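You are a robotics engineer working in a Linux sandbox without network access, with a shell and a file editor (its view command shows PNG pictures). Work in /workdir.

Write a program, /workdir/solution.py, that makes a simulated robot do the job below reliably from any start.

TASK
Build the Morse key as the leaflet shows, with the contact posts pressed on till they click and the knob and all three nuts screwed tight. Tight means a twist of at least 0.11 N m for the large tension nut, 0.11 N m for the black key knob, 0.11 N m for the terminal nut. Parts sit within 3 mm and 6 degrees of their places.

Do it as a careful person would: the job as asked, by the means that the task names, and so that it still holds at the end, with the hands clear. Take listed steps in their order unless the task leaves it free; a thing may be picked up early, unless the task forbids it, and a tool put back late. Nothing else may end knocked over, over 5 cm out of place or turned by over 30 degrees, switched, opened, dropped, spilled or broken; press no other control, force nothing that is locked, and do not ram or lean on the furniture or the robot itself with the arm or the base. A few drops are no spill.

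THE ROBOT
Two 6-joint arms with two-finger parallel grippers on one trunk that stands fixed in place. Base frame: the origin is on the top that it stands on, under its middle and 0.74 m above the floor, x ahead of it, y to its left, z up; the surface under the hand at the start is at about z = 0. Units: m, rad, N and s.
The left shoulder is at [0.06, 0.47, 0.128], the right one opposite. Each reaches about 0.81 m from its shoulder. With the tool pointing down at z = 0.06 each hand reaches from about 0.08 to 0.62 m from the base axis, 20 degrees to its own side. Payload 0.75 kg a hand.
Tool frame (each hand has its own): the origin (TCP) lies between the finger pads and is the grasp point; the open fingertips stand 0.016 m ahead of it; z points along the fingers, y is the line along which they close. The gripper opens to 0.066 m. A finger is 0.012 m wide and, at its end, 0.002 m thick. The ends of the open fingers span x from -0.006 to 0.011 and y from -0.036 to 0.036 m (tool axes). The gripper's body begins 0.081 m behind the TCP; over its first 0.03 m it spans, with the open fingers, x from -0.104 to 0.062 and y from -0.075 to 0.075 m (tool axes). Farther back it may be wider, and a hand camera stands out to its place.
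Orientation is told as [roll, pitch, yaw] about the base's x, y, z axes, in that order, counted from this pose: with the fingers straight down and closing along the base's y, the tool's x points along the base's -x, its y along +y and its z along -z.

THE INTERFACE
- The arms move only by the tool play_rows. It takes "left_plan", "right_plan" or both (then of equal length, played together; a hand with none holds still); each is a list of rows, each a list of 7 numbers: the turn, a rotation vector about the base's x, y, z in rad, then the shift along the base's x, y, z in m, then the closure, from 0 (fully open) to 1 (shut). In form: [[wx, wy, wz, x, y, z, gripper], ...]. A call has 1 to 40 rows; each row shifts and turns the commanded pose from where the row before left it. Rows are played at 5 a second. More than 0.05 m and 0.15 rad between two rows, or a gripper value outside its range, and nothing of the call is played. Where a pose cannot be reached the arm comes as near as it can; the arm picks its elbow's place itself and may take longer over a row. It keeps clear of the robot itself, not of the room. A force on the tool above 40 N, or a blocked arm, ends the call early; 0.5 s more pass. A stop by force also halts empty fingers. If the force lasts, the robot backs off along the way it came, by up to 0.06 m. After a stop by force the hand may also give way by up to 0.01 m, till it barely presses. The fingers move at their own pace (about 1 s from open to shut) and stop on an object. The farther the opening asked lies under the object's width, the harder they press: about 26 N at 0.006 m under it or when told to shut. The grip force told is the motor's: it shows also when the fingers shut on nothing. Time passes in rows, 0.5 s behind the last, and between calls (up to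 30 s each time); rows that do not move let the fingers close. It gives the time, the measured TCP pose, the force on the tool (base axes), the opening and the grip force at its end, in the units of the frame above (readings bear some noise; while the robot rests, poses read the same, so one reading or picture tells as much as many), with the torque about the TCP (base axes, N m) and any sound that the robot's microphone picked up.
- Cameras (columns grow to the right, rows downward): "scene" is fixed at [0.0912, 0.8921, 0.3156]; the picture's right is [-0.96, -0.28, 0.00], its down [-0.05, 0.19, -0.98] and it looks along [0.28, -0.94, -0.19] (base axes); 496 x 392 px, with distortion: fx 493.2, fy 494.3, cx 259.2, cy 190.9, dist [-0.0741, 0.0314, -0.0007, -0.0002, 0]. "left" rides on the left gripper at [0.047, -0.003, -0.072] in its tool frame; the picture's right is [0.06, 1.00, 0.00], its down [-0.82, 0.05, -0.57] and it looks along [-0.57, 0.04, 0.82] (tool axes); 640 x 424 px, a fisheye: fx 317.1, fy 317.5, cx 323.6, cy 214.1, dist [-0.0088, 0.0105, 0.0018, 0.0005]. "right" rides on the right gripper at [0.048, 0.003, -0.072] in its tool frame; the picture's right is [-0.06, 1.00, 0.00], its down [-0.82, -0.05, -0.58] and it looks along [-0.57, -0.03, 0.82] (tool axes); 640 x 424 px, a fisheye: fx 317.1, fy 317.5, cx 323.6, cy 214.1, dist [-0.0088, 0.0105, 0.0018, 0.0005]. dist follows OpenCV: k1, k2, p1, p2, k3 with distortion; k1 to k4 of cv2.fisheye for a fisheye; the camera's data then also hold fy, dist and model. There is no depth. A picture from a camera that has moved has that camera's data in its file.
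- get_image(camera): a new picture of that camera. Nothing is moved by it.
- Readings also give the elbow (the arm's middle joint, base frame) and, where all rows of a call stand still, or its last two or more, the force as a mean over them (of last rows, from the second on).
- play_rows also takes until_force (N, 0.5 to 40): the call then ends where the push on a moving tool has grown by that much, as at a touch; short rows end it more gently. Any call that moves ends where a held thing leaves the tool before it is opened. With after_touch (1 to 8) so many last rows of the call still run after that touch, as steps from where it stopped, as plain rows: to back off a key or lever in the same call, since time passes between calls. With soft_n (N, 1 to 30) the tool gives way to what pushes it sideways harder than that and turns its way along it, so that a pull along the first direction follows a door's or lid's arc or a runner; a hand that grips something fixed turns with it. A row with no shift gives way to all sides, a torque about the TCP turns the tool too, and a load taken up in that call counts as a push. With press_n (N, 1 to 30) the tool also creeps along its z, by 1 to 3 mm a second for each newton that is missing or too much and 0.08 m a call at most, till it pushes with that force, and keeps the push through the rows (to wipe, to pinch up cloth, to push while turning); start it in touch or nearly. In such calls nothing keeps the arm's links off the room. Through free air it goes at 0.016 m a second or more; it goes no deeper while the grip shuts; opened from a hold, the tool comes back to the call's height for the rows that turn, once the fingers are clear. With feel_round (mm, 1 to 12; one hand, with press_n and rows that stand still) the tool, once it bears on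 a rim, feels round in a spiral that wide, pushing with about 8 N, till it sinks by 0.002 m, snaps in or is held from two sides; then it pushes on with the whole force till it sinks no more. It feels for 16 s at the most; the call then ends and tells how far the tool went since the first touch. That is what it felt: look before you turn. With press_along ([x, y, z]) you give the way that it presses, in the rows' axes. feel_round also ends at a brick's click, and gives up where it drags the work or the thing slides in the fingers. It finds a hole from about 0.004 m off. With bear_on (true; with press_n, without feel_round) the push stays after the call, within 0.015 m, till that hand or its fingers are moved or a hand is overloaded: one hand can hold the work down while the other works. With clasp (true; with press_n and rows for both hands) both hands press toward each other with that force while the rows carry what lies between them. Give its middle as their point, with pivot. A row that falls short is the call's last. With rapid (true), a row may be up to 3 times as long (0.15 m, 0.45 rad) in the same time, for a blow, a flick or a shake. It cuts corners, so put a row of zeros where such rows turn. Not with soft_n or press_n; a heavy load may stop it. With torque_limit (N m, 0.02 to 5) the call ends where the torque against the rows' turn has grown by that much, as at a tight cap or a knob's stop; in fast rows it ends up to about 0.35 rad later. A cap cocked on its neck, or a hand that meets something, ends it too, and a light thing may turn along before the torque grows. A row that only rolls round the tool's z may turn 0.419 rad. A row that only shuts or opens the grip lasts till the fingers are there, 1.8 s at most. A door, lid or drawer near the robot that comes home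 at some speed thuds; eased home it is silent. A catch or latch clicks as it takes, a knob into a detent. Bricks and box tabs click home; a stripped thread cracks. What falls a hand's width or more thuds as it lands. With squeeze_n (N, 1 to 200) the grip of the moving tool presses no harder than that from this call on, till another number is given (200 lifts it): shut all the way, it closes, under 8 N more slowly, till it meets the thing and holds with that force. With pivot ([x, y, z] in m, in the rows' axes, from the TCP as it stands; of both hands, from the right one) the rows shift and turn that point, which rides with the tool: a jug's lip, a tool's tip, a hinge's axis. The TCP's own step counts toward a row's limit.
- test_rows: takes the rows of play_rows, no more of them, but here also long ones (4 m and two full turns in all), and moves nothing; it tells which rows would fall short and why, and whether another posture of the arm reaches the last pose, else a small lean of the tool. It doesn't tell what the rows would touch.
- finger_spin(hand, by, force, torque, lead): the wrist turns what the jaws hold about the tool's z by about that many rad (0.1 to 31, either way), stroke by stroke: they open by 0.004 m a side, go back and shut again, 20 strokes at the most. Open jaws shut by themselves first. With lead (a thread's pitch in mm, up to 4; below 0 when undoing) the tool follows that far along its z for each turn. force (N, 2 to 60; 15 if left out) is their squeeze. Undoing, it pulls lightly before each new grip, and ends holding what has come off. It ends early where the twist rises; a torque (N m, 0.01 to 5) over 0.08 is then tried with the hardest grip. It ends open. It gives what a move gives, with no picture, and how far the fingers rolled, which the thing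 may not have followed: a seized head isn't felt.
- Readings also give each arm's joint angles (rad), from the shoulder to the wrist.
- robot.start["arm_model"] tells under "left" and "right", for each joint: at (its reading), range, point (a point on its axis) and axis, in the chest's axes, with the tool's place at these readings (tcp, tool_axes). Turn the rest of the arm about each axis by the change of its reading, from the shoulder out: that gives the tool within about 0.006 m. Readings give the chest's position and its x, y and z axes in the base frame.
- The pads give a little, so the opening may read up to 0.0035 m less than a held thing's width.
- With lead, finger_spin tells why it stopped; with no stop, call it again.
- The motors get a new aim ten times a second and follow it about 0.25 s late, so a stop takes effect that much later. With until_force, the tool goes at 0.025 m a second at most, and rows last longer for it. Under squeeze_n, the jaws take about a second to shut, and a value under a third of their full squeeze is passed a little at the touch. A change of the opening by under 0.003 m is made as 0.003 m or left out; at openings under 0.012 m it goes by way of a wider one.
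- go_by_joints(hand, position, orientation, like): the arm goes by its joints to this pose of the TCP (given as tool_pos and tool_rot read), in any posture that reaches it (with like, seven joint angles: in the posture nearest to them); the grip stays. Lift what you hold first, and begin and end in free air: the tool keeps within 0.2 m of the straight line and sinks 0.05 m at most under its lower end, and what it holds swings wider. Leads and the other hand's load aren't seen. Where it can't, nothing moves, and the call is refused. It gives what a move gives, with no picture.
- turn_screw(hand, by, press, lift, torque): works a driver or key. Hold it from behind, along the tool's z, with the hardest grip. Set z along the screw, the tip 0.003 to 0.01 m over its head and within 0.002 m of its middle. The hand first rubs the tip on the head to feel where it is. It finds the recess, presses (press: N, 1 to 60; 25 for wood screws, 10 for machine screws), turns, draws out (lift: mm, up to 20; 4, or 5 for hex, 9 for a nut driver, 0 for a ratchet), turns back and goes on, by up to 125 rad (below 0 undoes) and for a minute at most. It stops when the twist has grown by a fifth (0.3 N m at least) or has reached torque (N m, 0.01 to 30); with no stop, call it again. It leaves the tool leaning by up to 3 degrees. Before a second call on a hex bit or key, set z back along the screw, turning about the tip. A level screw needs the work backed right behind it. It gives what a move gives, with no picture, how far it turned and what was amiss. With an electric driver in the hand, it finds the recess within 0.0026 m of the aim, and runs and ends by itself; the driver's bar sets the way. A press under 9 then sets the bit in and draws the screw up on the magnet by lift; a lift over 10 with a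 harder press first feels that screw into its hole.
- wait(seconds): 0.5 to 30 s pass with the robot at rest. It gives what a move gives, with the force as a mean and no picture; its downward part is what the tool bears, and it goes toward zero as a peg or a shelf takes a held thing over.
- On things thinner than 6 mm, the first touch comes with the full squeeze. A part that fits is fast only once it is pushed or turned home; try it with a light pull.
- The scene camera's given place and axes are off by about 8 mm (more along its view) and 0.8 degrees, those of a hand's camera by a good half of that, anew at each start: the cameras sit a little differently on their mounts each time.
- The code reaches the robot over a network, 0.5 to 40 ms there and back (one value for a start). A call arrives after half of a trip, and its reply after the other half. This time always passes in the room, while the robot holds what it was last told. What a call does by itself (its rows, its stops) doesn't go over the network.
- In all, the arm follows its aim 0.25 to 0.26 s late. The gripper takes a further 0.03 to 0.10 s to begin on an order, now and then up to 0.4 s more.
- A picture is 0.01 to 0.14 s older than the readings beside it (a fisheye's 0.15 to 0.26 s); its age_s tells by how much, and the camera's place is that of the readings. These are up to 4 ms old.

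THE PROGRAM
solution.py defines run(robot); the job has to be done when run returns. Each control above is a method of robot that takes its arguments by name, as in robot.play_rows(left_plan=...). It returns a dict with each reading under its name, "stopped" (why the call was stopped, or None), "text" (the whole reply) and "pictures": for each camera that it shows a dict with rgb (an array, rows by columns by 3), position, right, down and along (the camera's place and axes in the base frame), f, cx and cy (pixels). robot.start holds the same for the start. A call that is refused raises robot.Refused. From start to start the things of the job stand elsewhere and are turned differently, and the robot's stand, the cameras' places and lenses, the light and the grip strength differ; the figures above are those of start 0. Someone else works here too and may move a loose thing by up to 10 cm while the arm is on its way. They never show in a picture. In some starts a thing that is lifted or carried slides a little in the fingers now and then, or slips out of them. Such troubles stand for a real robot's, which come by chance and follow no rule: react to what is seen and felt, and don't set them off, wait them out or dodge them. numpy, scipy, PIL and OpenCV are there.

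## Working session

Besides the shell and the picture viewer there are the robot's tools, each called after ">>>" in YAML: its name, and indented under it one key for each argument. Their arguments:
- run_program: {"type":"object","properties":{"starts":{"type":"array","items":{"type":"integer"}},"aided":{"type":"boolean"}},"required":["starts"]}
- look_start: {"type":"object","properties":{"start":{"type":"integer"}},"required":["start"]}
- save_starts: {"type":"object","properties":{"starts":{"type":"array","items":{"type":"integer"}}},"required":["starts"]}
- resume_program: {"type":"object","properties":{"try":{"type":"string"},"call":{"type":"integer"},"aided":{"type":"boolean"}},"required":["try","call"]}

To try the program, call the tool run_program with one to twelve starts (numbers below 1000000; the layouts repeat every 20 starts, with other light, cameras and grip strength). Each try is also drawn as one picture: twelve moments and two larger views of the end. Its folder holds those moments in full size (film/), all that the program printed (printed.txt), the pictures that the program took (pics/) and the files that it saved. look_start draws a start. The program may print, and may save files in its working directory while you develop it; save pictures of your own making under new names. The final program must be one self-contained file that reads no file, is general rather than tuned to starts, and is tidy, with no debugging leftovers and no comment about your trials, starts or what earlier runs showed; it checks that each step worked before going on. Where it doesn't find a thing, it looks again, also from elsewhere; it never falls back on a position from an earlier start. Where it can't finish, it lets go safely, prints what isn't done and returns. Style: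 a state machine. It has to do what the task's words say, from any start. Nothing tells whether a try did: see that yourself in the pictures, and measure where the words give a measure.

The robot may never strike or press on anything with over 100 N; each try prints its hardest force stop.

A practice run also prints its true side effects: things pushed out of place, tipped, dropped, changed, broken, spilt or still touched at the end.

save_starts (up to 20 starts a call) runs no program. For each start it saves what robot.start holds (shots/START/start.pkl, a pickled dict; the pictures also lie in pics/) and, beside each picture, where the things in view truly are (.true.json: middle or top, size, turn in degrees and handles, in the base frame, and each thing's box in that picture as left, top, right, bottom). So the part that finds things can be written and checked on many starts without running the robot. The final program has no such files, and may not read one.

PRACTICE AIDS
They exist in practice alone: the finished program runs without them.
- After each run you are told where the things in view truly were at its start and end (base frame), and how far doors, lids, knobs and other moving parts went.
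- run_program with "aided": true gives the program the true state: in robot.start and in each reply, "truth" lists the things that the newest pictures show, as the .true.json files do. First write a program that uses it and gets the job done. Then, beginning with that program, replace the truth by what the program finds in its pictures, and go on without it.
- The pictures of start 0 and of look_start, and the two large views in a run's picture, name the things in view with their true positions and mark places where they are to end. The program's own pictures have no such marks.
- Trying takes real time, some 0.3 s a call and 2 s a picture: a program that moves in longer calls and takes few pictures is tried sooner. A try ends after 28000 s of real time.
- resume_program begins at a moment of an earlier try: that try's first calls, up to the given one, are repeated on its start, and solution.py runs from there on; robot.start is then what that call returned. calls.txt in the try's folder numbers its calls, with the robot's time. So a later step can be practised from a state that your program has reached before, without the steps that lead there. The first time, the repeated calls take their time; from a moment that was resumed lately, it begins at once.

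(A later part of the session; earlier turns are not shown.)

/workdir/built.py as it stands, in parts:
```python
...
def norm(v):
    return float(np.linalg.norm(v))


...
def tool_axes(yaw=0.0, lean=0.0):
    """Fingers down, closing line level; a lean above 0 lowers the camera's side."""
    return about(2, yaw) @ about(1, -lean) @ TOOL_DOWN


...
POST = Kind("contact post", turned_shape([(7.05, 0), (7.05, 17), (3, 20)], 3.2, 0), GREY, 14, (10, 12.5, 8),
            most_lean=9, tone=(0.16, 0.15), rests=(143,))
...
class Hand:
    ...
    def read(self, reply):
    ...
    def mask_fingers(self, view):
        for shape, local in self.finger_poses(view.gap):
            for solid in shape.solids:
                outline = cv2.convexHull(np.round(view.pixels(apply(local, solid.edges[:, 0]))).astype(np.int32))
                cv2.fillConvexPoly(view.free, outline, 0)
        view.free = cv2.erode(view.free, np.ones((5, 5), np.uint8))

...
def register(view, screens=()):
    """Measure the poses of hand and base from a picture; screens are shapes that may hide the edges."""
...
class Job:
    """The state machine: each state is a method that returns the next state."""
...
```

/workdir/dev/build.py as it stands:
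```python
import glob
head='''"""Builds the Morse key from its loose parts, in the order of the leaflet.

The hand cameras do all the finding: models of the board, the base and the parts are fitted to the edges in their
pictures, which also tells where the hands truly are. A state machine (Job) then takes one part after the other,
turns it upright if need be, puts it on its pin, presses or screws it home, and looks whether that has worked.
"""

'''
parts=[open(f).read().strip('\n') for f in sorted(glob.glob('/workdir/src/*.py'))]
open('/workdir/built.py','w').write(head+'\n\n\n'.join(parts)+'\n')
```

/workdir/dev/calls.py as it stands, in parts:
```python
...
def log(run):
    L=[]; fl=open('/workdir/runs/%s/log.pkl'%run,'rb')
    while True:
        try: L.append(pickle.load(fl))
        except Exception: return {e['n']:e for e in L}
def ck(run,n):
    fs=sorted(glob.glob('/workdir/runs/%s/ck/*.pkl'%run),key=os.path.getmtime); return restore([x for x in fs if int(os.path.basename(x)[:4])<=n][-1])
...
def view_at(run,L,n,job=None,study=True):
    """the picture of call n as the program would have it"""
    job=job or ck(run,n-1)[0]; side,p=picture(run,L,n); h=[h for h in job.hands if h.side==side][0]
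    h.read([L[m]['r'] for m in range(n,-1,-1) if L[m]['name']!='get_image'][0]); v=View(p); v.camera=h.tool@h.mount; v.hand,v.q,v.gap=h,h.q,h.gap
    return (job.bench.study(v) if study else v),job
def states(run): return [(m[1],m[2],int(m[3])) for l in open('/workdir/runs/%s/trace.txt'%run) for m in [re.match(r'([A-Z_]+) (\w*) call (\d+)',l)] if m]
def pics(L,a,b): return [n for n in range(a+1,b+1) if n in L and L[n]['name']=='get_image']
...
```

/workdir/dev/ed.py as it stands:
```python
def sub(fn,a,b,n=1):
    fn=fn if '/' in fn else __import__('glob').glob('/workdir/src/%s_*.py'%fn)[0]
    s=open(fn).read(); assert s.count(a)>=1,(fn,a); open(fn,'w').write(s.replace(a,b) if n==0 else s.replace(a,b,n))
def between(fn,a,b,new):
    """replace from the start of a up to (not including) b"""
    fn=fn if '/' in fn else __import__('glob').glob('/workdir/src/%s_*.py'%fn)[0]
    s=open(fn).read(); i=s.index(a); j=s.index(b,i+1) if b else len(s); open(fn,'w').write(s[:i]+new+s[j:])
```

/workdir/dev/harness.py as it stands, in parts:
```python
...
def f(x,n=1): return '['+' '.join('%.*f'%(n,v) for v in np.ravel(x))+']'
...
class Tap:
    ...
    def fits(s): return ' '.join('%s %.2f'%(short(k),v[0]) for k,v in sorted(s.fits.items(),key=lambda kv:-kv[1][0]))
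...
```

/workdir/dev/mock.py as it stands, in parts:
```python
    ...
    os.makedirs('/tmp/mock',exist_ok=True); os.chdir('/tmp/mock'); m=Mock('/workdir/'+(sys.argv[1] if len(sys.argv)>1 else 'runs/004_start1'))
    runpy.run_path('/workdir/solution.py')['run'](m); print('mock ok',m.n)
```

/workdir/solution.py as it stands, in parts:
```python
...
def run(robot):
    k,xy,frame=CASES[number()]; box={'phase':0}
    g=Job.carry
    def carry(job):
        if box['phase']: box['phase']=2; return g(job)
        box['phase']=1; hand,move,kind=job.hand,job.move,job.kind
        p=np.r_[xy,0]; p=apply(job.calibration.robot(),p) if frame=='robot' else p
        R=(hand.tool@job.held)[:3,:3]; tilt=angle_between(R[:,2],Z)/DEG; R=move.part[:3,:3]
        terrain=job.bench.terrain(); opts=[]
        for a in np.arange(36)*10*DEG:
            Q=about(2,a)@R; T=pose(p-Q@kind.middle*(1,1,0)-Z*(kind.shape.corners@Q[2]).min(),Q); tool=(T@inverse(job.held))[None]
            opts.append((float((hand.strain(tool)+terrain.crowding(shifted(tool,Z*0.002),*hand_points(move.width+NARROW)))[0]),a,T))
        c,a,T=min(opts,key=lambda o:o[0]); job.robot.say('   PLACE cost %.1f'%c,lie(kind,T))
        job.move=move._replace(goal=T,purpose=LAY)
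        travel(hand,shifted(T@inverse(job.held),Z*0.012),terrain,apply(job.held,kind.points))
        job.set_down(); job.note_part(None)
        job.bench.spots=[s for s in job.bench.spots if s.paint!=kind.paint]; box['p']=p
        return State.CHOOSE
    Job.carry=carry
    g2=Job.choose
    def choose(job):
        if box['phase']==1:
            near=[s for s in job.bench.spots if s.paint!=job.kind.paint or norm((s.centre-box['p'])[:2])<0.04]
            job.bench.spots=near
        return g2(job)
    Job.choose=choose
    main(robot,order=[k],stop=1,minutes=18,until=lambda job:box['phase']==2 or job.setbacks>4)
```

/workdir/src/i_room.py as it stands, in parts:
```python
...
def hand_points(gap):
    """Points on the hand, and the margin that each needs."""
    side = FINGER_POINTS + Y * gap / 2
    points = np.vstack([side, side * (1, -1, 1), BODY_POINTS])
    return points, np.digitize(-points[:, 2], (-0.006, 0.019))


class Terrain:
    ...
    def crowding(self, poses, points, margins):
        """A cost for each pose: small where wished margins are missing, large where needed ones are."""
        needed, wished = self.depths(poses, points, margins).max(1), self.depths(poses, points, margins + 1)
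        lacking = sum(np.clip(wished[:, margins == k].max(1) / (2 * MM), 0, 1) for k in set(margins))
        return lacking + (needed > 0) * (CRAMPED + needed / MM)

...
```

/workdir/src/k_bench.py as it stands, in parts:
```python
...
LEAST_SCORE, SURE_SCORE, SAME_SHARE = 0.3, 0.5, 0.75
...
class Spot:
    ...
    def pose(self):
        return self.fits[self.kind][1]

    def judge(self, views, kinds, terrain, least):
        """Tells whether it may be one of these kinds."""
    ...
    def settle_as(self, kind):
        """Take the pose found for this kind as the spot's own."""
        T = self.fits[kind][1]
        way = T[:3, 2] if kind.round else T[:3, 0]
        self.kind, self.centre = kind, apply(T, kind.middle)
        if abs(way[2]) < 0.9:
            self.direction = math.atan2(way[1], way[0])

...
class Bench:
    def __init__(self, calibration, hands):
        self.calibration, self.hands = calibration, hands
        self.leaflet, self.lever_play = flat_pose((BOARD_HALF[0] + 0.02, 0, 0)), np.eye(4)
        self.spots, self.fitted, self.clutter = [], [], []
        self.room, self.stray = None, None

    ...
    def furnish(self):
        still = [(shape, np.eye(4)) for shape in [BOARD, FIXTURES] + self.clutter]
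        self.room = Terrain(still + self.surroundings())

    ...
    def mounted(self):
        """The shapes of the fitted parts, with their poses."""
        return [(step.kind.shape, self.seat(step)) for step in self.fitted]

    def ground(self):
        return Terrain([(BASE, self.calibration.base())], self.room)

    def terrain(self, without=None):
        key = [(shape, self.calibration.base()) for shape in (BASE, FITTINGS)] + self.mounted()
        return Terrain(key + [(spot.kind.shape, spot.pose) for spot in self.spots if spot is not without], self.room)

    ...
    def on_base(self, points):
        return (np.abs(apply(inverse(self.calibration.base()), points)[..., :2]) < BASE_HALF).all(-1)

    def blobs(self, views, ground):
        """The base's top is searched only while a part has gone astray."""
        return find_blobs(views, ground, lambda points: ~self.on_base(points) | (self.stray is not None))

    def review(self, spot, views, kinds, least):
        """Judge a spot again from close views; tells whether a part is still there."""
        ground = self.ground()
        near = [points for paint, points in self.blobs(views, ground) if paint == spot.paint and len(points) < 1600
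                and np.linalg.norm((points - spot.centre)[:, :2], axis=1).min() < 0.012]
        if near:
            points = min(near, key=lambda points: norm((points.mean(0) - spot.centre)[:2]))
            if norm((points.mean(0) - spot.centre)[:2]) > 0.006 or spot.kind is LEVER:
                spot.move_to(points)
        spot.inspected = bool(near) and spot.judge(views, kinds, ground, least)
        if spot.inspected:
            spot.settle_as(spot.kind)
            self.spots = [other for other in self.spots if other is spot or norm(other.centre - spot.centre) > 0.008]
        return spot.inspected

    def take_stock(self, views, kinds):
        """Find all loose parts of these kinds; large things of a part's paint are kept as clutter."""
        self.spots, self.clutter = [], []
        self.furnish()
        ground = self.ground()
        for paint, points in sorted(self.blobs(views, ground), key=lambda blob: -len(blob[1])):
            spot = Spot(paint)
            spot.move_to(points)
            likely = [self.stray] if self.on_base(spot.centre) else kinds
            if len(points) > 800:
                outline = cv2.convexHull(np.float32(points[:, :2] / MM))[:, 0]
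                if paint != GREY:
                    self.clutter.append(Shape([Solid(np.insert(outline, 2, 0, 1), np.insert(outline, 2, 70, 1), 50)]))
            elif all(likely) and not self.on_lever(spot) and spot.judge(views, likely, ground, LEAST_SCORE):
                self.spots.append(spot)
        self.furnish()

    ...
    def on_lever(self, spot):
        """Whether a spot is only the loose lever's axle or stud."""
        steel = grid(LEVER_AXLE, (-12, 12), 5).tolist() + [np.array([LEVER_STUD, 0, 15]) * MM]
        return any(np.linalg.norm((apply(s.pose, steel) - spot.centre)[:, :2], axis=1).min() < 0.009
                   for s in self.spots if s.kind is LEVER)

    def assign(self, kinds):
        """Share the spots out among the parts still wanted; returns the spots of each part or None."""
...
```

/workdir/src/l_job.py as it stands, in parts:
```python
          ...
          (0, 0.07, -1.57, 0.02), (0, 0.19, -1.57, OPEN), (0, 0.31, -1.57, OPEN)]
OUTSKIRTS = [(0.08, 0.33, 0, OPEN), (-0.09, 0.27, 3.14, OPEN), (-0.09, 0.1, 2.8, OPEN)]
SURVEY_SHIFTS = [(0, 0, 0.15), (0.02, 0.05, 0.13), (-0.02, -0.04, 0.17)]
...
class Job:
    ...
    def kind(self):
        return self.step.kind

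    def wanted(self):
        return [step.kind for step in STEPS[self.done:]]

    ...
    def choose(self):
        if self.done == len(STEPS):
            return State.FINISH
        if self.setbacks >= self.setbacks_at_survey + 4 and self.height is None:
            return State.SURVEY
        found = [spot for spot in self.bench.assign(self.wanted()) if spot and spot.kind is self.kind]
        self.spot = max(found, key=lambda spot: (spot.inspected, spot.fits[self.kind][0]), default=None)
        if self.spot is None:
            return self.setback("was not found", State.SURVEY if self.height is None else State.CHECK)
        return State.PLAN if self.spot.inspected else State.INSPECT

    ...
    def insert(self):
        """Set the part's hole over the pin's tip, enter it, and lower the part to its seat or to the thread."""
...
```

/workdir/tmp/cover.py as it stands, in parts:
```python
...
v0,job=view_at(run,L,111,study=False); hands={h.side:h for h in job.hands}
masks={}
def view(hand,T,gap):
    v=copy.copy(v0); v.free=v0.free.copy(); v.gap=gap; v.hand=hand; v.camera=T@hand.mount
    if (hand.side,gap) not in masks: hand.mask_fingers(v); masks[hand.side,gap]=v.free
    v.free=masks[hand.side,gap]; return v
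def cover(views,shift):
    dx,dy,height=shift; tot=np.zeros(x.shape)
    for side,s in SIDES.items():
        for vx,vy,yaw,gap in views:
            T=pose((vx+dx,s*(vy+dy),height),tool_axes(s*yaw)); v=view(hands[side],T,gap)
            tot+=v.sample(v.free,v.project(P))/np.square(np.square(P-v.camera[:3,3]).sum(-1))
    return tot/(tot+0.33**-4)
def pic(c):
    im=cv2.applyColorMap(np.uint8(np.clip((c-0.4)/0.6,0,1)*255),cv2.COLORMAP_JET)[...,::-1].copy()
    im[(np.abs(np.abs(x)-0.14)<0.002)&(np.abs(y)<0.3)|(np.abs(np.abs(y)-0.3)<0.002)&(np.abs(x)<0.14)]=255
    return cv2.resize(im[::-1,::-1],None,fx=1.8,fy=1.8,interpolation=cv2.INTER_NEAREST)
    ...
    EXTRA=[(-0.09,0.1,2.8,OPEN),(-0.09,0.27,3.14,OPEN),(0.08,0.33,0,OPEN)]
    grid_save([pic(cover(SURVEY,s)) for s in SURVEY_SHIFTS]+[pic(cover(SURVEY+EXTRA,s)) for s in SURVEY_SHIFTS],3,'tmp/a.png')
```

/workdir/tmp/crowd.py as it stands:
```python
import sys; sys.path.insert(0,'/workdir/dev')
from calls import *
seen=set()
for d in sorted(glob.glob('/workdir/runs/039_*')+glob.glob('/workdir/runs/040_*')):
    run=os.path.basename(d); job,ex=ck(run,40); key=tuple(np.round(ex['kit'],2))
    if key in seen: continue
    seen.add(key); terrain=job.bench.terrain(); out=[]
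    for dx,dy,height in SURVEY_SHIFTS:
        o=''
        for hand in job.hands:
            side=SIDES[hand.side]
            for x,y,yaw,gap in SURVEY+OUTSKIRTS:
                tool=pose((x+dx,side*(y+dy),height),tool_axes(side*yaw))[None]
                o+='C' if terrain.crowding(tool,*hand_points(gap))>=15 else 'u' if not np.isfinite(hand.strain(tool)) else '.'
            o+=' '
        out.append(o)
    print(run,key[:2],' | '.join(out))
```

```bash
cd /workdir; python - <<'E'
import sys; sys.path.insert(0,'dev')
from ed import *
sub('l','OUTSKIRTS = [(0.08, 0.33, 0, OPEN), (-0.09, 0.27, 3.14, OPEN), (-0.09, 0.1, 2.8, OPEN)]',
 'OUTSKIRTS = [(x, y, 0, OPEN) for x, y in ((0.1, 0.35), (-0.02, 0.35), (-0.14, 0.35), (-0.22, 0.22), (-0.22, 0.06))]')
s=open('tmp/cover.py').read()
s=s.replace("T=pose((vx+dx,s*(vy+dy),height),tool_axes(s*yaw)); v=view(hands[side],T,gap)","T=pose((vx+dx,s*(vy+dy),height),tool_axes(s*yaw)); v=view(hands[side],T,gap)\n            if terrain.crowding(T[None],*hand_points(gap))>=15: continue")
s=s.replace("masks={}","masks={}; terrain=job.bench.terrain()")
s=s.replace("[pic(cover(SURVEY,s)) for s in SURVEY_SHIFTS]+[pic(cover(SURVEY+EXTRA,s)) for s in SURVEY_SHIFTS]","[pic(cover(SURVEY+EXTRA,s)) for s in SURVEY_SHIFTS]+[pic(cover(SURVEY+OUTSKIRTS,s)) for s in SURVEY_SHIFTS]")
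open('tmp/cover.py','w').write(s)
E
python tmp/cover.py; python tmp/crowd.py | sed 's/np.float64//g'
cat > tmp/unk.py <<'E'
import sys; sys.path.insert(0,'/workdir/dev')
from calls import *
for run in sys.argv[1:]:
    L=log(run); S=states(run)
    for a,b in [(a,b) for a,b in zip(S,S[1:]) if a[0] in('SURVEY','SEARCH') and a[2]>10][:1]:
        job,ex=ck(run,a[2]); views=[view_at(run,L,n,job,study=False)[0] for n in pics(L,a[2],b[2])]
        for v in views: v.hand.mask_fingers(v); register(v,job.bench.mounted())
        for v in views: job.bench.paint(v)
        B=job.bench; B.stray=job.kind; B.spots,B.clutter=[],[]; B.furnish(); ground=B.ground()
        T={t['name']+str(np.round(t['centre'],2)):t for n in pics(L,a[2],b[2]) for t in L[n]['r'].get('truth',[])}.values()
        out=[]
        for paint,p in B.blobs(views,ground):
            c=p.mean(0); t=min(T,key=lambda t:norm((np.array(t['centre'])-ex['kit']-c)[:2])); d=norm((np.array(t['centre'])-ex['kit']-c)[:2])
            if d>0.012 or abs(c[0])>0.2 or abs(c[1])>0.37: out.append('p%d n%d %s%s'%(paint,len(p),f(c[:2]*1e3,0),' '+t['name'] if d<0.015 else ''))
        print(run,'; '.join(out))
E
python tmp/unk.py 043_start178 043_start161 043_start169 043_start158 043_start162 043_start172 040_start175 040_start171 040_start173 040_start170
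```

```text
039_start153 ((0.32), (0.03)) ........C.. ...........  | ........CC. ........C..  | ........C.. ........... 
039_start154 ((0.37), (-0.02)) ........... ...........  | ........... ...........  | ........... ........... 
039_start155 ((0.32), (-0.07)) ........... ........CC.  | ........... ........CC.  | ...u....... ........C.. 
039_start157 ((0.32), (-0.02)) ........C.. ........C..  | ........C.. ........C..  | ........... ........C.. 
039_start158 ((0.32), (-0.12)) ...u....... ........CC.  | ........... ........CC.  | ..uu......u ........CC. 
039_start160 ((0.37), (0.03)) ........... ...........  | ........... ...........  | ........... ...u....... 
039_start163 ((0.37), (-0.07)) ..uu....... ...........  | ........... .........C.  | ..uu....... ........... 
040_start169 ((0.37), (-0.12)) ..uu....... ........CC.  | ..uu....... .........C.  | ..uu......u ........CC. 
040_start172 ((0.37), (0.08)) ........... ..uu.......  | .........C. ...........  | ........C.. ..uu....... 
043_start178 p0 n17 [-227 163] coil spring; p0 n11 [-72 -159]; p0 n10 [18 -144]; p1 n2406 [19 417]; p1 n38 [39 -49]
043_start161 p0 n22 [69 -266]; p0 n18 [90 -279]; p1 n2493 [15 417]
043_start169 p0 n17 [-29 -126]; p0 n19 [-21 -149]; p0 n44 [-4 -400] contact post; p1 n2417 [19 417]
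043_start158 p0 n43 [-230 -182] terminal nut; p0 n12 [-72 -158]; p0 n12 [18 -144]; p1 n2451 [17 417]; p1 n31 [46 -50]
043_start162 p0 n11 [96 -305]; p1 n2470 [15 418]; p2 n57 [-249 170] red collar
043_start172 p0 n16 [17 -184]; p0 n9 [15 -160]; p0 n11 [71 47]; p1 n2460 [16 417]
040_start175 p0 n15 [16 -186]; p0 n9 [15 -164]; p1 n2431 [16 418]; p1 n22 [-7 -58]; p1 n27 [-6 56]
040_start171 p0 n16 [80 -285]; p0 n16 [105 -289]; p1 n444 [-83 437]; p1 n1914 [43 413]
040_start173 p0 n18 [-57 -146]; p0 n14 [-56 -122]; p1 n2469 [16 417]
040_start170 p0 n10 [76 -307]; p0 n17 [88 -288]; p0 n10 [234 -153]; p1 n2537 [14 417]; p1 n14 [4 55]; p1 n12 [6 -57]; p1 n26 [28 -56]; p1 n9 [22 54]; p1 n13 [33 54]; p3 n13 [-9 48]
```

View /workdir/tmp/a.png

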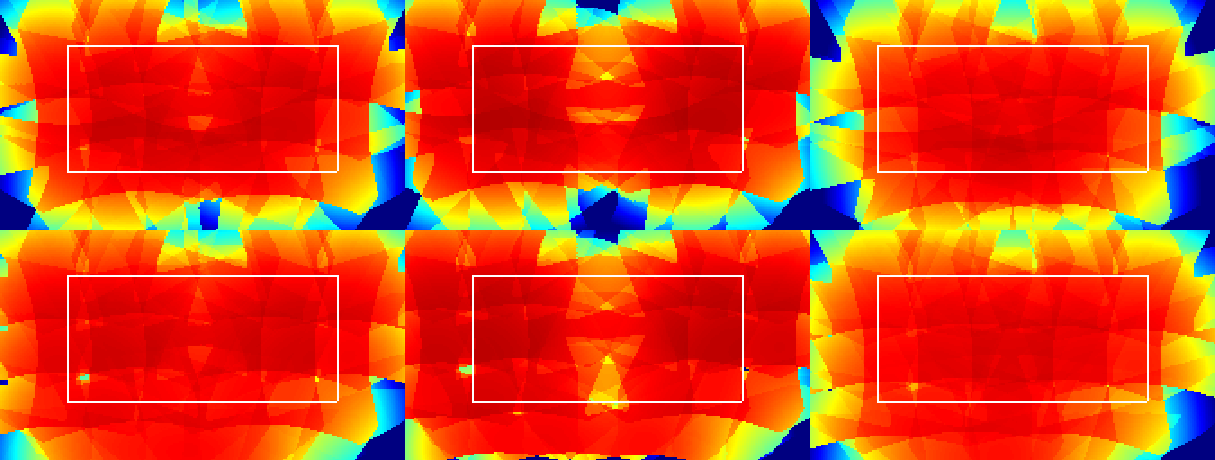

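```bash
cd /workdir; python - <<'E'
import sys; sys.path.insert(0,'dev')
from ed import *
sub('k','''        self.spots, self.fitted, self.clutter = [], [], []
''','''        self.spots, self.unclear, self.fitted, self.clutter = [], [], [], []
''')
sub('k','''        spot.inspected = bool(near) and spot.judge(views, kinds, ground, least)
        if spot.inspected:
            spot.settle_as(spot.kind)
            self.spots = [other for other in self.spots if other is spot or norm(other.centre - spot.centre) > 0.008]
''','''        self.unclear = [other for other in self.unclear if other is not spot]
        spot.inspected = bool(near) and spot.judge(views, kinds, ground, least)
        if spot.inspected:
            spot.settle_as(spot.kind)
            self.spots = [spot] + [other for other in self.spots if norm(other.centre - spot.centre) > 0.008]
''')
sub('k','''        self.spots, self.clutter = [], []
        self.furnish()
''','''        self.spots, self.unclear, self.clutter = [], [], []
        self.furnish()
''')
sub('k','''            elif all(likely) and not self.on_lever(spot) and spot.judge(views, likely, ground, LEAST_SCORE):
                self.spots.append(spot)
''','''            elif all(likely) and not self.on_lever(spot):
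                if spot.judge(views, likely, ground, LEAST_SCORE):
                    self.spots.append(spot)
                elif not self.on_base(spot.centre):
                    self.unclear.append(spot)
''')
s=open('src/k_bench.py').read()
s+='''
    def leftover(self, paint, taken):
        """A thing of this paint that counts as no part so far and has not been seen from close by, or None."""
        return next((spot for spot in self.spots + self.unclear
                     if spot.paint == paint and not spot.inspected and spot not in taken), None)
'''
open('src/k_bench.py','w').write(s)
sub('l','''        found = [spot for spot in self.bench.assign(self.wanted()) if spot and spot.kind is self.kind]
        self.spot = max(found, key=lambda spot: (spot.inspected, spot.fits[self.kind][0]), default=None)
''','''        taken = self.bench.assign(self.wanted())
        self.spot = max((spot for spot in taken if spot and spot.kind is self.kind),
                        key=lambda spot: (spot.inspected, spot.fits[self.kind][0]),
                        default=self.bench.leftover(self.kind.paint, taken))
''')
E
python dev/build.py; python dev/names.py; for f in runs/03[4-9]_*/trace.txt runs/04[0-3]_*/trace.txt; do grep -m1 "stock" $f | awk -v f=$f -F';' 'NF!=13{print f, NF, $0}' | cut -c1-420; done; grep -h "review False" runs/03[4-9]_*/trace.txt runs/040_*/trace.txt | wc -l
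```

```text
unused run
never set CORNER
never set SIZE
runs/035_start123/trace.txt 14    stock 1 lever 1.02 [-4 -177]; cradle 1.15 [126 22]; plate 1.13 [61 -242]; knob 0.94 [-28 -244]; tnut 1.18 [11 -106]; post 0.78 [121 -119]; post 0.88 [116 -30]; green 1.03 [100 311]; nut 1.03 [-67 142]; nut 1.00 [-134 52]; bush 1.07 [95 251]; red 1.13 [-101 -166]; spring 0.94 [-26 -101]; spring 0.56 [-212 -363]
runs/035_start49/trace.txt 15    stock 1 lever 1.03 [-5 -132]; cradle 1.14 [64 216]; plate 1.16 [62 -242]; knob 0.83 [84 -291]; tnut 1.17 [-126 -7]; post 0.77 [133 -75]; nut 1.01 [-133 102]; post 0.87 [128 108]; nut 1.04 [124 250]; bush 1.04 [75 317]; red 1.10 [-123 -151]; spring 0.96 [-18 131]; green 1.03 [-135 222]; post 0.82 [141 107]; spring 0.43 [-211 -311]
runs/035_start52/trace.txt 14    stock 1 lever 1.06 [-6 -175]; cradle 1.12 [127 -51]; cradle 0.68 [-79 439]; plate 1.18 [62 -241]; tnut 1.20 [137 -248]; knob 0.66 [172 -316]; post 0.86 [76 76]; nut 1.04 [-85 197]; post 0.83 [36 113]; green 0.91 [52 313]; bush 1.12 [-49 207]; nut 1.03 [-136 192]; red 1.14 [-99 -145]; spring 0.71 [-34 333]
runs/036_start123/trace.txt 14    stock 1 lever 1.01 [-4 -177]; cradle 1.15 [126 22]; plate 1.14 [61 -242]; knob 0.94 [-28 -244]; tnut 1.18 [11 -106]; post 0.77 [121 -119]; post 0.90 [116 -30]; green 1.02 [100 311]; nut 1.02 [-67 142]; nut 1.01 [-134 52]; bush 1.09 [95 251]; red 1.13 [-101 -166]; spring 0.95 [-26 -101]; spring 0.55 [-212 -362]
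runs/036_start49/trace.txt 15    stock 1 lever 1.04 [-5 -132]; cradle 1.14 [64 215]; plate 1.16 [62 -242]; knob 0.83 [84 -291]; tnut 1.17 [-126 -7]; post 0.80 [133 -75]; nut 1.03 [124 250]; nut 1.01 [-133 102]; post 0.86 [128 108]; bush 1.07 [75 317]; red 1.15 [-123 -151]; spring 0.98 [-18 131]; green 1.05 [-135 222]; post 0.79 [142 107]; spring 0.41 [-211 -311]
runs/036_start52/trace.txt 14    stock 1 lever 1.06 [-6 -175]; cradle 1.13 [128 -51]; cradle 0.68 [-79 439]; plate 1.18 [62 -241]; tnut 1.21 [137 -248]; knob 0.62 [172 -316]; post 0.87 [76 76]; nut 1.03 [-85 197]; post 0.69 [36 113]; green 0.91 [52 313]; bush 1.12 [-49 207]; nut 1.04 [-136 192]; red 1.16 [-99 -145]; spring 0.64 [-35 333]
runs/038_start143/trace.txt 14    stock 1 lever 1.04 [-6 -177]; cradle 1.14 [126 22]; plate 1.18 [62 -242]; knob 0.98 [-29 -244]; tnut 1.20 [11 -106]; post 0.83 [121 -119]; post 0.88 [116 -30]; nut 1.02 [-68 143]; green 1.04 [100 311]; nut 0.99 [-133 53]; bush 1.10 [95 251]; red 1.16 [-101 -167]; spring 0.96 [-26 -101]; spring 0.59 [-212 -365]
runs/038_start152/trace.txt 14    stock 1 cradle 1.14 [129 -53]; lever 1.01 [-5 -176]; cradle 0.58 [-79 439]; plate 1.19 [62 -241]; tnut 1.21 [137 -248]; knob 0.69 [172 -316]; post 0.95 [77 75]; nut 1.09 [-84 197]; post 0.79 [36 112]; green 1.02 [52 313]; bush 1.13 [-49 207]; nut 1.07 [-136 190]; red 1.16 [-99 -145]; spring 0.73 [-35 333]
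runs/039_start153/trace.txt 14    stock 1 lever 1.02 [-36 -136]; cradle 0.56 [-79 439]; cradle 1.09 [52 180]; plate 1.19 [62 -241]; knob 0.83 [132 -267]; tnut 1.12 [-36 -261]; post 0.76 [48 -74]; nut 1.03 [-102 64]; nut 0.98 [-129 23]; bush 1.14 [-5 249]; spring 0.99 [-28 -83]; green 1.00 [-115 165]; red 1.09 [-150 -103]; post 0.88 [157 145]
runs/039_start159/trace.txt 14    stock 1 lever 1.04 [-34 -132]; cradle 0.60 [-79 439]; cradle 1.14 [101 177]; plate 1.17 [61 -241]; knob 0.81 [121 -284]; tnut 1.18 [-108 -35]; post 0.80 [62 -75]; nut 1.03 [-15 138]; post 0.77 [21 84]; nut 1.07 [-0 237]; spring 0.92 [-112 43]; green 1.17 [-87 263]; bush 1.10 [-124 215]; red 0.98 [-71 -314]
runs/039_start160/trace.txt 14    stock 1 lever 0.95 [108 -303]; cradle 1.09 [128 142]; cradle 0.62 [-79 439]; plate 1.15 [62 -242]; knob 0.96 [-21 -139]; tnut 1.19 [-28 86]; nut 1.06 [-84 275]; post 0.91 [38 175]; nut 1.00 [-116 118]; green 1.16 [-45 281]; bush 1.10 [-82 196]; spring 0.93 [75 274]; red 1.17 [-116 -118]; post 0.75 [165 -41]
runs/039_start163/trace.txt 14    stock 1 lever 1.06 [-6 -177]; cradle 1.15 [127 22]; plate 1.18 [62 -242]; knob 0.96 [-29 -245]; tnut 1.21 [11 -106]; post 0.86 [121 -119]; post 0.99 [116 -31]; nut 1.03 [-68 142]; green 1.04 [100 311]; bush 1.12 [95 251]; nut 1.02 [-133 53]; red 1.17 [-101 -167]; spring 1.00 [-26 -101]; spring 0.55 [-212 -364]
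runs/040_start168/trace.txt 14    stock 1 lever 1.07 [-5 -176]; cradle 0.55 [-79 439]; cradle 1.04 [101 130]; plate 1.19 [62 -242]; knob 0.95 [-33 -273]; tnut 1.03 [-156 54]; post 0.77 [95 -172]; nut 1.00 [-43 -127]; nut 1.06 [4 112]; green 1.10 [73 310]; bush 1.13 [-48 229]; red 1.14 [-94 -243]; post 0.75 [157 78]; spring 0.88 [-119 251]
runs/040_start169/trace.txt 14    stock 1 lever 1.02 [-5 -132]; cradle 1.15 [64 216]; plate 1.15 [62 -242]; knob 0.86 [84 -290]; tnut 1.18 [-126 -7]; post 0.75 [133 -75]; nut 1.06 [-134 102]; post 0.84 [128 108]; nut 1.02 [124 250]; bush 1.07 [75 317]; red 1.16 [-123 -151]; spring 1.01 [-17 131]; green 1.04 [-135 222]; spring 0.30 [-210 -312]
runs/040_start172/trace.txt 15    stock 1 cradle 1.13 [128 -50]; lever 1.05 [-4 -175]; cradle 0.57 [-79 439]; plate 1.17 [61 -241]; tnut 1.21 [137 -248]; knob 0.70 [172 -316]; post 0.85 [76 76]; nut 1.06 [-84 197]; post 0.83 [37 113]; bush 1.13 [-49 207]; green 0.83 [52 313]; nut 1.04 [-136 190]; red 1.16 [-99 -145]; spring 0.69 [-35 333]; post 0.37 [-211 352]
runs/040_start176/trace.txt 14    stock 1 lever 1.03 [-51 -286]; cradle 1.11 [136 -85]; cradle 0.53 [-80 439]; plate 1.18 [62 -242]; knob 0.88 [138 -234]; tnut 1.21 [-2 104]; post 0.78 [128 -184]; post 0.76 [124 -22]; nut 0.99 [-61 143]; nut 1.06 [-66 261]; bush 1.11 [87 281]; green 1.19 [-97 140]; spring 0.98 [-9 -150]; red 1.14 [-161 -197]
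runs/043_start172/trace.txt 14    stock 1 lever 1.05 [-5 -175]; cradle 1.13 [128 -50]; cradle 0.64 [-79 439]; plate 1.18 [62 -241]; tnut 1.22 [137 -248]; knob 0.66 [172 -316]; post 0.83 [77 76]; nut 1.06 [-84 197]; post 0.83 [37 113]; bush 1.13 [-49 207]; green 0.82 [52 314]; nut 1.03 [-136 190]; red 1.15 [-99 -145]; spring 0.71 [-34 333]
92
```

```bash
cd /workdir; cat > tmp/dust.py <<'E'
import sys; sys.path.insert(0,'/workdir/dev')
from calls import *
from scipy.spatial.distance import cdist
for run in sys.argv[1:]:
    L=log(run); job,ex=ck(run,31); views=[view_at(run,L,n,job,study=False)[0] for n in pics(L,0,30)]
    for v in views: v.hand.mask_fingers(v); register(v,job.bench.mounted())
    for v in views: job.bench.paint(v)
    B=job.bench; B.spots,B.clutter=[],[]; B.furnish(); bl=sorted([p for paint,p in B.blobs(views,B.ground()) if paint==BRASS],key=lambda p:-len(p))
    print(run,'; '.join('n%d %s gap %.0f'%(len(p),f(p.mean(0)[:2]*1e3,0),cdist(p,bl[0]).min()*1e3) for p in bl))
E
python tmp/dust.py 039_start153 039_start159 039_start160 040_start168 040_start172 040_start176 039_start154 039_start155; sed -n 1,30p src/a_basics.py
```

```text
039_start153 n1971 [43 412] gap 0; n551 [-36 -136] gap 482; n421 [-79 439] gap 6; n381 [52 180] gap 156; n114 [-36 -261] gap 604
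039_start159 n1986 [43 412] gap 0; n546 [-34 -132] gap 430; n429 [-79 439] gap 4; n401 [101 177] gap 157; n140 [-108 -35] gap 392
039_start160 n1933 [43 411] gap 0; n597 [108 -303] gap 596; n419 [128 142] gap 210; n403 [-79 439] gap 6; n120 [-28 86] gap 257
040_start168 n1994 [43 412] gap 0; n563 [-5 -175] gap 520; n425 [-79 439] gap 6; n380 [101 130] gap 207; n94 [-156 54] gap 331
040_start172 n1973 [43 412] gap 0; n516 [128 -50] gap 389; n515 [-4 -175] gap 520; n420 [-79 439] gap 8; n163 [137 -248] gap 595
040_start176 n1955 [42 412] gap 0; n567 [-51 -286] gap 568; n510 [136 -85] gap 417; n414 [-79 439] gap 4; n119 [-2 105] gap 236
039_start154 n2389 [20 416] gap 0; n610 [70 -288] gap 597; n401 [107 140] gap 190; n114 [-149 -25] gap 397
039_start155 n2362 [21 416] gap 0; n539 [-6 -177] gap 520; n387 [47 203] gap 129; n109 [-53 -117] gap 462
import collections
import enum
import itertools
import math
import re

import cv2
import numpy as np
from scipy import ndimage
from scipy.optimize import linear_sum_assignment
from scipy.spatial.transform import Rotation

# --------------------------------------------------------------------------
# Poses (4 x 4 matrices, metres and radians)
# --------------------------------------------------------------------------

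MM = 0.001
DEG = math.pi / 180
X, Y, Z = np.eye(3)
TOOL_DOWN = np.diag([-1.0, 1.0, -1.0])


def norm(v):
    return float(np.linalg.norm(v))


def unit(v):
    v = np.asarray(v, float)
    return v / (np.linalg.norm(v, axis=-1, keepdims=True) + 1e-12)
```

```bash
cd /workdir; python - <<'E'
import sys; sys.path.insert(0,'dev')
from ed import *
between('k','    def leftover(',None,'''    def leftover(self, taken):
        """Something of the stray part's paint that counts as no part so far and was not seen from close by, or None."""
        return next((spot for spot in self.spots + self.unclear
                     if self.stray and spot.paint == self.stray.paint and not spot.inspected and spot not in taken), None)
''')
sub('k','''        return next((spot for spot in self.spots + self.unclear
                     if self.stray and spot.paint == self.stray.paint and not spot.inspected and spot not in taken), None)
''','''        spots = [spot for spot in self.spots + self.unclear if not spot.inspected and spot not in taken]
        return next((spot for spot in spots if self.stray and spot.paint == self.stray.paint), None)
''')
sub('l','''        self.spot = max((spot for spot in taken if spot and spot.kind is self.kind),
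                        key=lambda spot: (spot.inspected, spot.fits[self.kind][0]),
                        default=self.bench.leftover(self.kind.paint, taken))
''','''        self.spot = max((spot for spot in taken if spot and spot.kind is self.kind),
                        key=lambda spot: (spot.inspected, spot.fits[self.kind][0]), default=self.bench.leftover(taken))
''')
s=open('solution.py').read()
i=s.index("CASES="); j=s.index("def run")
s=s[:i]+'''CASES={178:(2,(0.093,0.041),'robot'),161:(0,(0.085,-0.05),'robot'),172:(3,(-0.2,0.05),'kit'),158:(10,(0.10,-0.28),'robot'),
       153:(3,(0.03,-0.39),'kit'),169:(0,(0.0,-0.40),'kit')}
'''+s[j:]
s=s.replace("job.bench.spots=[s for s in job.bench.spots if s.paint!=kind.paint]; box['p']=p","box['p']=p; box['twin']=[s.centre for s in job.bench.spots if s.kind is kind and kind is POST]")
s=s.replace("near=[s for s in job.bench.spots if s.paint!=job.kind.paint or norm((s.centre-box['p'])[:2])<0.04]","near=[s for s in job.bench.spots if all(norm((s.centre-c)[:2])>0.015 for c in box['twin'])]")
s=s.replace("    Job.choose=choose\n","    Job.choose=choose\n    g3=Job.wanted\n    def wanted(job):\n        w=g3(job)\n        if box['phase'] and job.kind is POST: w.remove(POST)\n        return w\n    Job.wanted=wanted\n").replace("minutes=18","minutes=15")
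open('solution.py','w').write(s)
E
python dev/build.py; awk 'length>120' built.py; cp solution.py tmp/stub_place.py
```

```text
(no output)
```

>>> run_program:
  starts: [178,161,172,158,153,169]
  aided: true

```text
start 178: the program ran to its end; ended at 245 s after 115 calls; force stops 0; side effects: key spring is still touched; picture: runs/044_start178/film.png
truly, at the start (base frame, m): brass bearing cradle middle [0.356, -0.213, 0.027], turned 9.0 degrees; coil spring middle [0.16, -0.012, 0.006], turned 90.0 degrees; brass key lever middle [0.275, -0.264, 0.026], turned 88.0 degrees; white bush middle [0.365, 0.124, 0.014], turned -126.0 degrees; brown finger plate middle [0.38, -0.36, 0.02], turned -90.0 degrees; green collar middle [0.318, 0.104, 0.015], turned 85.0 degrees; red collar middle [0.183, -0.182, 0.015], turned 14.0 degrees; contact post middle [0.45, 0.031, 0.017], turned 130.0 degrees; contact post middle [0.442, -0.021, 0.017], turned -153.0 degrees; large tension nut middle [0.395, -0.413, 0.017], turned 75.0 degrees; black key knob middle [0.312, -0.321, 0.024], turned -93.0 degrees; terminal nut middle [0.156, 0.107, 0.007], turned 11.0 degrees; terminal nut middle [0.187, -0.063, 0.017], turned -27.0 degrees; duster middle [0.302, 0.351, 0.018], its own corners [[0.232, 0.326, 0.001], [0.18, 0.378, 0.007], [0.45, 0.357, 0.001], [0.328, 0.236, 0.001]], 28% lying open; morse key base middle [0.32, -0.12, 0.043], turned -90.0 degrees; beige job board middle [0.32, -0.12, 0.012], turned -90.0 degrees
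truly, at the end (base frame, m): brass bearing cradle middle [0.356, -0.213, 0.027], turned 9.0 degrees; coil spring middle [0.208, 0.029, 0.033], turned 152.0 degrees; brass key lever middle [0.275, -0.264, 0.026], turned 88.0 degrees; white bush middle [0.365, 0.124, 0.014], turned -126.0 degrees; brown finger plate middle [0.38, -0.36, 0.02], turned -90.0 degrees; green collar middle [0.318, 0.104, 0.015], turned 85.0 degrees; red collar middle [0.183, -0.182, 0.015], turned 14.0 degrees; contact post middle [0.45, 0.031, 0.017], turned 130.0 degrees; contact post middle [0.442, -0.021, 0.017], turned -153.0 degrees; large tension nut middle [0.395, -0.413, 0.017], turned 75.0 degrees; black key knob middle [0.312, -0.321, 0.024], turned -93.0 degrees; terminal nut middle [0.156, 0.107, 0.007], turned 11.0 degrees; terminal nut middle [0.187, -0.063, 0.017], turned -27.0 degrees; morse key base middle [0.32, -0.12, 0.043], turned -90.0 degrees; beige job board middle [0.32, -0.12, 0.012], turned -90.0 degrees; duster middle [0.302, 0.351, 0.018], its own corners [[0.232, 0.326, 0.001], [0.18, 0.378, 0.007], [0.45, 0.357, 0.001], [0.328, 0.236, 0.001]], 28% lying open
Setback: the coil spring has no place, as the board was not found.
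Setback: the coil spring was not where it had been seen.
Setback: the coil spring was not found.
halt done 0 SET_DOWN sim 245 real 727 cpu 110 mem 225

start 161: the program ran to its end; ended at 226 s after 112 calls; force stops 0; side effects: key contact is still touched; picture: runs/044_start161/film.png
truly, at the start (base frame, m): brass bearing cradle middle [0.438, 0.136, 0.027], turned 74.0 degrees; coil spring middle [0.297, -0.236, 0.02], turned 11.0 degrees; brass key lever middle [0.388, -0.361, 0.022], turned -32.0 degrees; white bush middle [0.165, -0.108, 0.007], turned 104.0 degrees; brown finger plate middle [0.38, -0.31, 0.02], turned -90.0 degrees; green collar middle [0.398, 0.213, 0.015], turned -169.0 degrees; red collar middle [0.199, -0.28, 0.015], turned -31.0 degrees; contact post middle [0.433, -0.002, 0.017], turned -95.0 degrees; contact post middle [0.472, 0.018, 0.007], turned -135.0 degrees; large tension nut middle [0.292, -0.185, 0.017], turned 28.0 degrees; black key knob middle [0.29, -0.31, 0.024], turned -90.0 degrees; terminal nut middle [0.193, -0.031, 0.017], turned -147.0 degrees; terminal nut middle [0.217, 0.188, 0.017], turned 117.0 degrees; morse key base middle [0.32, -0.07, 0.043], turned -90.0 degrees; beige job board middle [0.32, -0.07, 0.012], turned -90.0 degrees; morse key leaflet middle [0.589, -0.074, 0.133], turned -90.0 degrees
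truly, at the end (base frame, m): brass bearing cradle middle [0.438, 0.136, 0.027], turned 74.0 degrees; coil spring middle [0.297, -0.236, 0.02], turned 11.0 degrees; brass key lever middle [0.388, -0.361, 0.022], turned -32.0 degrees; white bush middle [0.165, -0.108, 0.007], turned 104.0 degrees; brown finger plate middle [0.38, -0.31, 0.02], turned -90.0 degrees; green collar middle [0.398, 0.213, 0.015], turned -169.0 degrees; red collar middle [0.199, -0.28, 0.015], turned -31.0 degrees; contact post middle [0.206, -0.132, 0.027], turned 174.0 degrees; contact post middle [0.472, 0.018, 0.007], turned -135.0 degrees; large tension nut middle [0.292, -0.185, 0.017], turned 28.0 degrees; black key knob middle [0.29, -0.31, 0.024], turned -90.0 degrees; terminal nut middle [0.193, -0.031, 0.017], turned -147.0 degrees; terminal nut middle [0.217, 0.188, 0.017], turned 117.0 degrees; morse key base middle [0.32, -0.07, 0.043], turned -90.0 degrees; beige job board middle [0.32, -0.07, 0.012], turned -90.0 degrees; duster middle [0.302, 0.401, 0.018], its own corners [[0.232, 0.376, 0.001], [0.18, 0.428, 0.007], [0.45, 0.407, 0.001], [0.328, 0.286, 0.001]], 28% lying open
Setback: the contact post was not found.
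halt done 0 SET_DOWN sim 226 real 613 cpu 92 mem 225

start 172: the program ran to its end; ended at 248 s after 118 calls; force stops 0; side effects: key cradle is still touched; key cradle does not stay where it was left; picture: runs/044_start172/film.png
truly, at the start (base frame, m): brass bearing cradle middle [0.494, 0.026, 0.027], turned -177.0 degrees; coil spring middle [0.335, 0.413, 0.006], turned -6.0 degrees; brass key lever middle [0.362, -0.095, 0.03], turned -90.0 degrees; white bush middle [0.321, 0.286, 0.014], turned 126.0 degrees; brown finger plate middle [0.43, -0.16, 0.02], turned -90.0 degrees; green collar middle [0.422, 0.392, 0.007], turned 139.0 degrees; red collar middle [0.271, -0.064, 0.015], turned -4.0 degrees; contact post middle [0.407, 0.192, 0.017], turned 0.0 degrees; contact post middle [0.446, 0.155, 0.017], turned -43.0 degrees; large tension nut middle [0.502, -0.166, 0.017], turned -90.0 degrees; black key knob middle [0.534, -0.237, 0.014], turned 7.0 degrees; terminal nut middle [0.286, 0.276, 0.017], turned -160.0 degrees; terminal nut middle [0.232, 0.269, 0.017], turned 165.0 degrees; morse key base middle [0.37, 0.08, 0.043], turned -90.0 degrees; beige job board middle [0.37, 0.08, 0.012], turned -90.0 degrees; morse key leaflet middle [0.635, 0.08, 0.133], turned -90.0 degrees
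truly, at the end (base frame, m): brass bearing cradle middle [0.383, 0.077, 0.068], turned 90.0 degrees; coil spring middle [0.335, 0.413, 0.006], turned -6.0 degrees; brass key lever middle [0.362, -0.095, 0.03], turned -90.0 degrees; white bush middle [0.321, 0.286, 0.014], turned 126.0 degrees; brown finger plate middle [0.43, -0.16, 0.02], turned -90.0 degrees; green collar middle [0.422, 0.392, 0.007], turned 139.0 degrees; red collar middle [0.271, -0.064, 0.015], turned -4.0 degrees; contact post middle [0.407, 0.192, 0.017], turned 0.0 degrees; contact post middle [0.446, 0.155, 0.017], turned -43.0 degrees; large tension nut middle [0.502, -0.166, 0.017], turned -90.0 degrees; black key knob middle [0.534, -0.237, 0.014], turned 7.0 degrees; terminal nut middle [0.286, 0.276, 0.017], turned -160.0 degrees; terminal nut middle [0.232, 0.269, 0.017], turned 165.0 degrees; morse key base middle [0.37, 0.08, 0.043], turned -90.0 degrees; beige job board middle [0.37, 0.08, 0.012], turned -90.0 degrees; morse key leaflet middle [0.635, 0.08, 0.133], turned -90.0 degrees
Setback: the brass bearing cradle was not found.
halt done 0 INSERT sim 247 real 699 cpu 85 mem 228

start 158: the program ran to its end; ended at 226 s after 109 calls; force stops 0; side effects: key bush is still touched; picture: runs/044_start158/film.png
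truly, at the start (base frame, m): brass bearing cradle middle [0.356, -0.213, 0.027], turned 9.0 degrees; coil spring middle [0.16, -0.012, 0.006], turned 90.0 degrees; brass key lever middle [0.275, -0.264, 0.026], turned 88.0 degrees; white bush middle [0.365, 0.124, 0.014], turned -126.0 degrees; brown finger plate middle [0.38, -0.36, 0.02], turned -90.0 degrees; green collar middle [0.318, 0.104, 0.015], turned 85.0 degrees; red collar middle [0.183, -0.182, 0.015], turned 14.0 degrees; contact post middle [0.45, 0.031, 0.017], turned 130.0 degrees; contact post middle [0.442, -0.021, 0.017], turned -153.0 degrees; large tension nut middle [0.395, -0.413, 0.017], turned 74.0 degrees; black key knob middle [0.312, -0.321, 0.024], turned -93.0 degrees; terminal nut middle [0.156, 0.107, 0.007], turned 11.0 degrees; terminal nut middle [0.187, -0.063, 0.017], turned -27.0 degrees; duster middle [0.302, 0.351, 0.018], its own corners [[0.232, 0.326, 0.001], [0.18, 0.378, 0.007], [0.45, 0.356, 0.001], [0.328, 0.236, 0.001]], 28% lying open; morse key base middle [0.32, -0.12, 0.043], turned -90.0 degrees; beige job board middle [0.32, -0.12, 0.012], turned -90.0 degrees
truly, at the end (base frame, m): brass bearing cradle middle [0.356, -0.213, 0.027], turned 9.0 degrees; coil spring middle [0.16, -0.012, 0.006], turned 90.0 degrees; brass key lever middle [0.275, -0.264, 0.026], turned 88.0 degrees; white bush middle [0.307, -0.117, 0.091], turned -73.0 degrees; brown finger plate middle [0.38, -0.36, 0.02], turned -90.0 degrees; green collar middle [0.318, 0.104, 0.015], turned 85.0 degrees; red collar middle [0.183, -0.182, 0.015], turned 14.0 degrees; contact post middle [0.45, 0.031, 0.017], turned 130.0 degrees; contact post middle [0.442, -0.021, 0.017], turned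 -153.0 degrees; large tension nut middle [0.395, -0.413, 0.017], turned 75.0 degrees; black key knob middle [0.312, -0.321, 0.024], turned -93.0 degrees; terminal nut middle [0.156, 0.107, 0.007], turned 11.0 degrees; terminal nut middle [0.187, -0.063, 0.017], turned -27.0 degrees; morse key base middle [0.32, -0.12, 0.043], turned -90.0 degrees; beige job board middle [0.32, -0.12, 0.012], turned -90.0 degrees; duster middle [0.302, 0.351, 0.018], its own corners [[0.232, 0.326, 0.001], [0.18, 0.378, 0.007], [0.45, 0.356, 0.001], [0.328, 0.236, 0.001]], 28% lying open
Setback: the white bush was not found.
halt done 0 INSERT sim 226 real 627 cpu 108 mem 224

start 153: the program ran to its end; ended at 254 s after 111 calls; force stops 2, the hardest at 40 N; side effects: key cradle is still touched; key cradle does not stay where it was left; picture: runs/044_start153/film.png
truly, at the start (base frame, m): brass bearing cradle middle [0.372, 0.209, 0.027], turned -11.0 degrees; coil spring middle [0.293, -0.055, 0.02], turned -20.0 degrees; brass key lever middle [0.285, -0.104, 0.022], turned 87.0 degrees; white bush middle [0.315, 0.278, 0.014], turned 141.0 degrees; brown finger plate middle [0.38, -0.21, 0.02], turned -90.0 degrees; green collar middle [0.205, 0.194, 0.015], turned 173.0 degrees; red collar middle [0.17, -0.072, 0.005], turned 35.0 degrees; contact post middle [0.368, -0.045, 0.017], turned -56.0 degrees; contact post middle [0.472, 0.176, 0.01], turned -4.0 degrees; large tension nut middle [0.283, -0.23, 0.017], turned 85.0 degrees; black key knob middle [0.445, -0.231, 0.024], turned 156.0 degrees; terminal nut middle [0.191, 0.054, 0.017], turned 176.0 degrees; terminal nut middle [0.218, 0.095, 0.017], turned 69.0 degrees; morse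 key base middle [0.32, 0.03, 0.043], turned -90.0 degrees; beige job board middle [0.32, 0.03, 0.012], turned -90.0 degrees; morse key leaflet middle [0.592, 0.05, 0.133], turned -90.0 degrees
truly, at the end (base frame, m): brass bearing cradle middle [0.334, 0.03, 0.066], turned -90.0 degrees; coil spring middle [0.293, -0.055, 0.02], turned -20.0 degrees; brass key lever middle [0.288, -0.113, 0.022], turned 88.0 degrees; white bush middle [0.315, 0.278, 0.014], turned 141.0 degrees; brown finger plate middle [0.38, -0.21, 0.02], turned -90.0 degrees; green collar middle [0.205, 0.194, 0.015], turned 173.0 degrees; red collar middle [0.17, -0.072, 0.005], turned 35.0 degrees; contact post middle [0.368, -0.045, 0.017], turned -56.0 degrees; large tension nut middle [0.283, -0.23, 0.017], turned 85.0 degrees; black key knob middle [0.445, -0.231, 0.024], turned 156.0 degrees; terminal nut middle [0.191, 0.054, 0.017], turned 176.0 degrees; terminal nut middle [0.218, 0.095, 0.017], turned 69.0 degrees; morse key base middle [0.319, 0.057, 0.043], turned -111.0 degrees; beige job board middle [0.32, 0.03, 0.012], turned -90.0 degrees; morse key leaflet middle [0.592, 0.05, 0.133], turned -90.0 degrees
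Setback: the brass bearing cradle was not found.
halt done 0 INSERT sim 254 real 734 cpu 118 mem 223

start 169: the program ran to its end; ended at 246 s after 115 calls; force stops 0; side effects: key contact is still touched; key contact does not stay where it was left; picture: runs/044_start169/film.png
truly, at the start (base frame, m): brass bearing cradle middle [0.433, 0.095, 0.027], turned 84.0 degrees; coil spring middle [0.352, 0.012, 0.02], turned 6.0 degrees; brass key lever middle [0.366, -0.249, 0.022], turned 110.0 degrees; white bush middle [0.445, 0.197, 0.004], turned -160.0 degrees; brown finger plate middle [0.43, -0.36, 0.02], turned -90.0 degrees; green collar middle [0.238, 0.104, 0.015], turned -153.0 degrees; red collar middle [0.247, -0.269, 0.015], turned -64.0 degrees; contact post middle [0.5, -0.194, 0.017], turned 162.0 degrees; contact post middle [0.497, -0.012, 0.017], turned -86.0 degrees; large tension nut middle [0.244, -0.126, 0.017], turned 74.0 degrees; black key knob middle [0.448, -0.411, 0.024], turned 115.0 degrees; terminal nut middle [0.491, 0.128, 0.017], turned -140.0 degrees; terminal nut middle [0.237, -0.017, 0.017], turned 73.0 degrees; morse key base middle [0.37, -0.12, 0.043], turned -90.0 degrees; beige job board middle [0.37, -0.12, 0.012], turned -90.0 degrees; duster middle [0.352, 0.351, 0.018], its own corners [[0.282, 0.326, 0.001], [0.23, 0.378, 0.007], [0.5, 0.357, 0.001], [0.378, 0.236, 0.001]], 28% lying open
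truly, at the end (base frame, m): brass bearing cradle middle [0.433, 0.095, 0.027], turned 84.0 degrees; coil spring middle [0.352, 0.012, 0.02], turned 6.0 degrees; brass key lever middle [0.366, -0.249, 0.022], turned 110.0 degrees; white bush middle [0.445, 0.197, 0.004], turned -160.0 degrees; brown finger plate middle [0.43, -0.36, 0.02], turned -90.0 degrees; green collar middle [0.238, 0.104, 0.015], turned -153.0 degrees; red collar middle [0.247, -0.269, 0.015], turned -64.0 degrees; contact post middle [0.368, -0.518, 0.007], turned 63.0 degrees; contact post middle [0.312, -0.026, 0.036], turned -37.0 degrees; black key knob middle [0.448, -0.411, 0.024], turned 115.0 degrees; terminal nut middle [0.491, 0.128, 0.017], turned -140.0 degrees; terminal nut middle [0.237, -0.017, 0.017], turned 73.0 degrees; morse key base middle [0.37, -0.12, 0.043], turned -90.0 degrees; beige job board middle [0.37, -0.12, 0.012], turned -90.0 degrees; duster middle [0.352, 0.351, 0.018], its own corners [[0.282, 0.326, 0.001], [0.23, 0.378, 0.007], [0.5, 0.357, 0.001], [0.378, 0.236, 0.001]], 28% lying open; morse key leaflet middle [0.642, -0.106, 0.133], turned -92.0 degrees
Setback: the contact post was not found.
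halt done 0 SET_DOWN sim 246 real 733 cpu 123 mem 226
```

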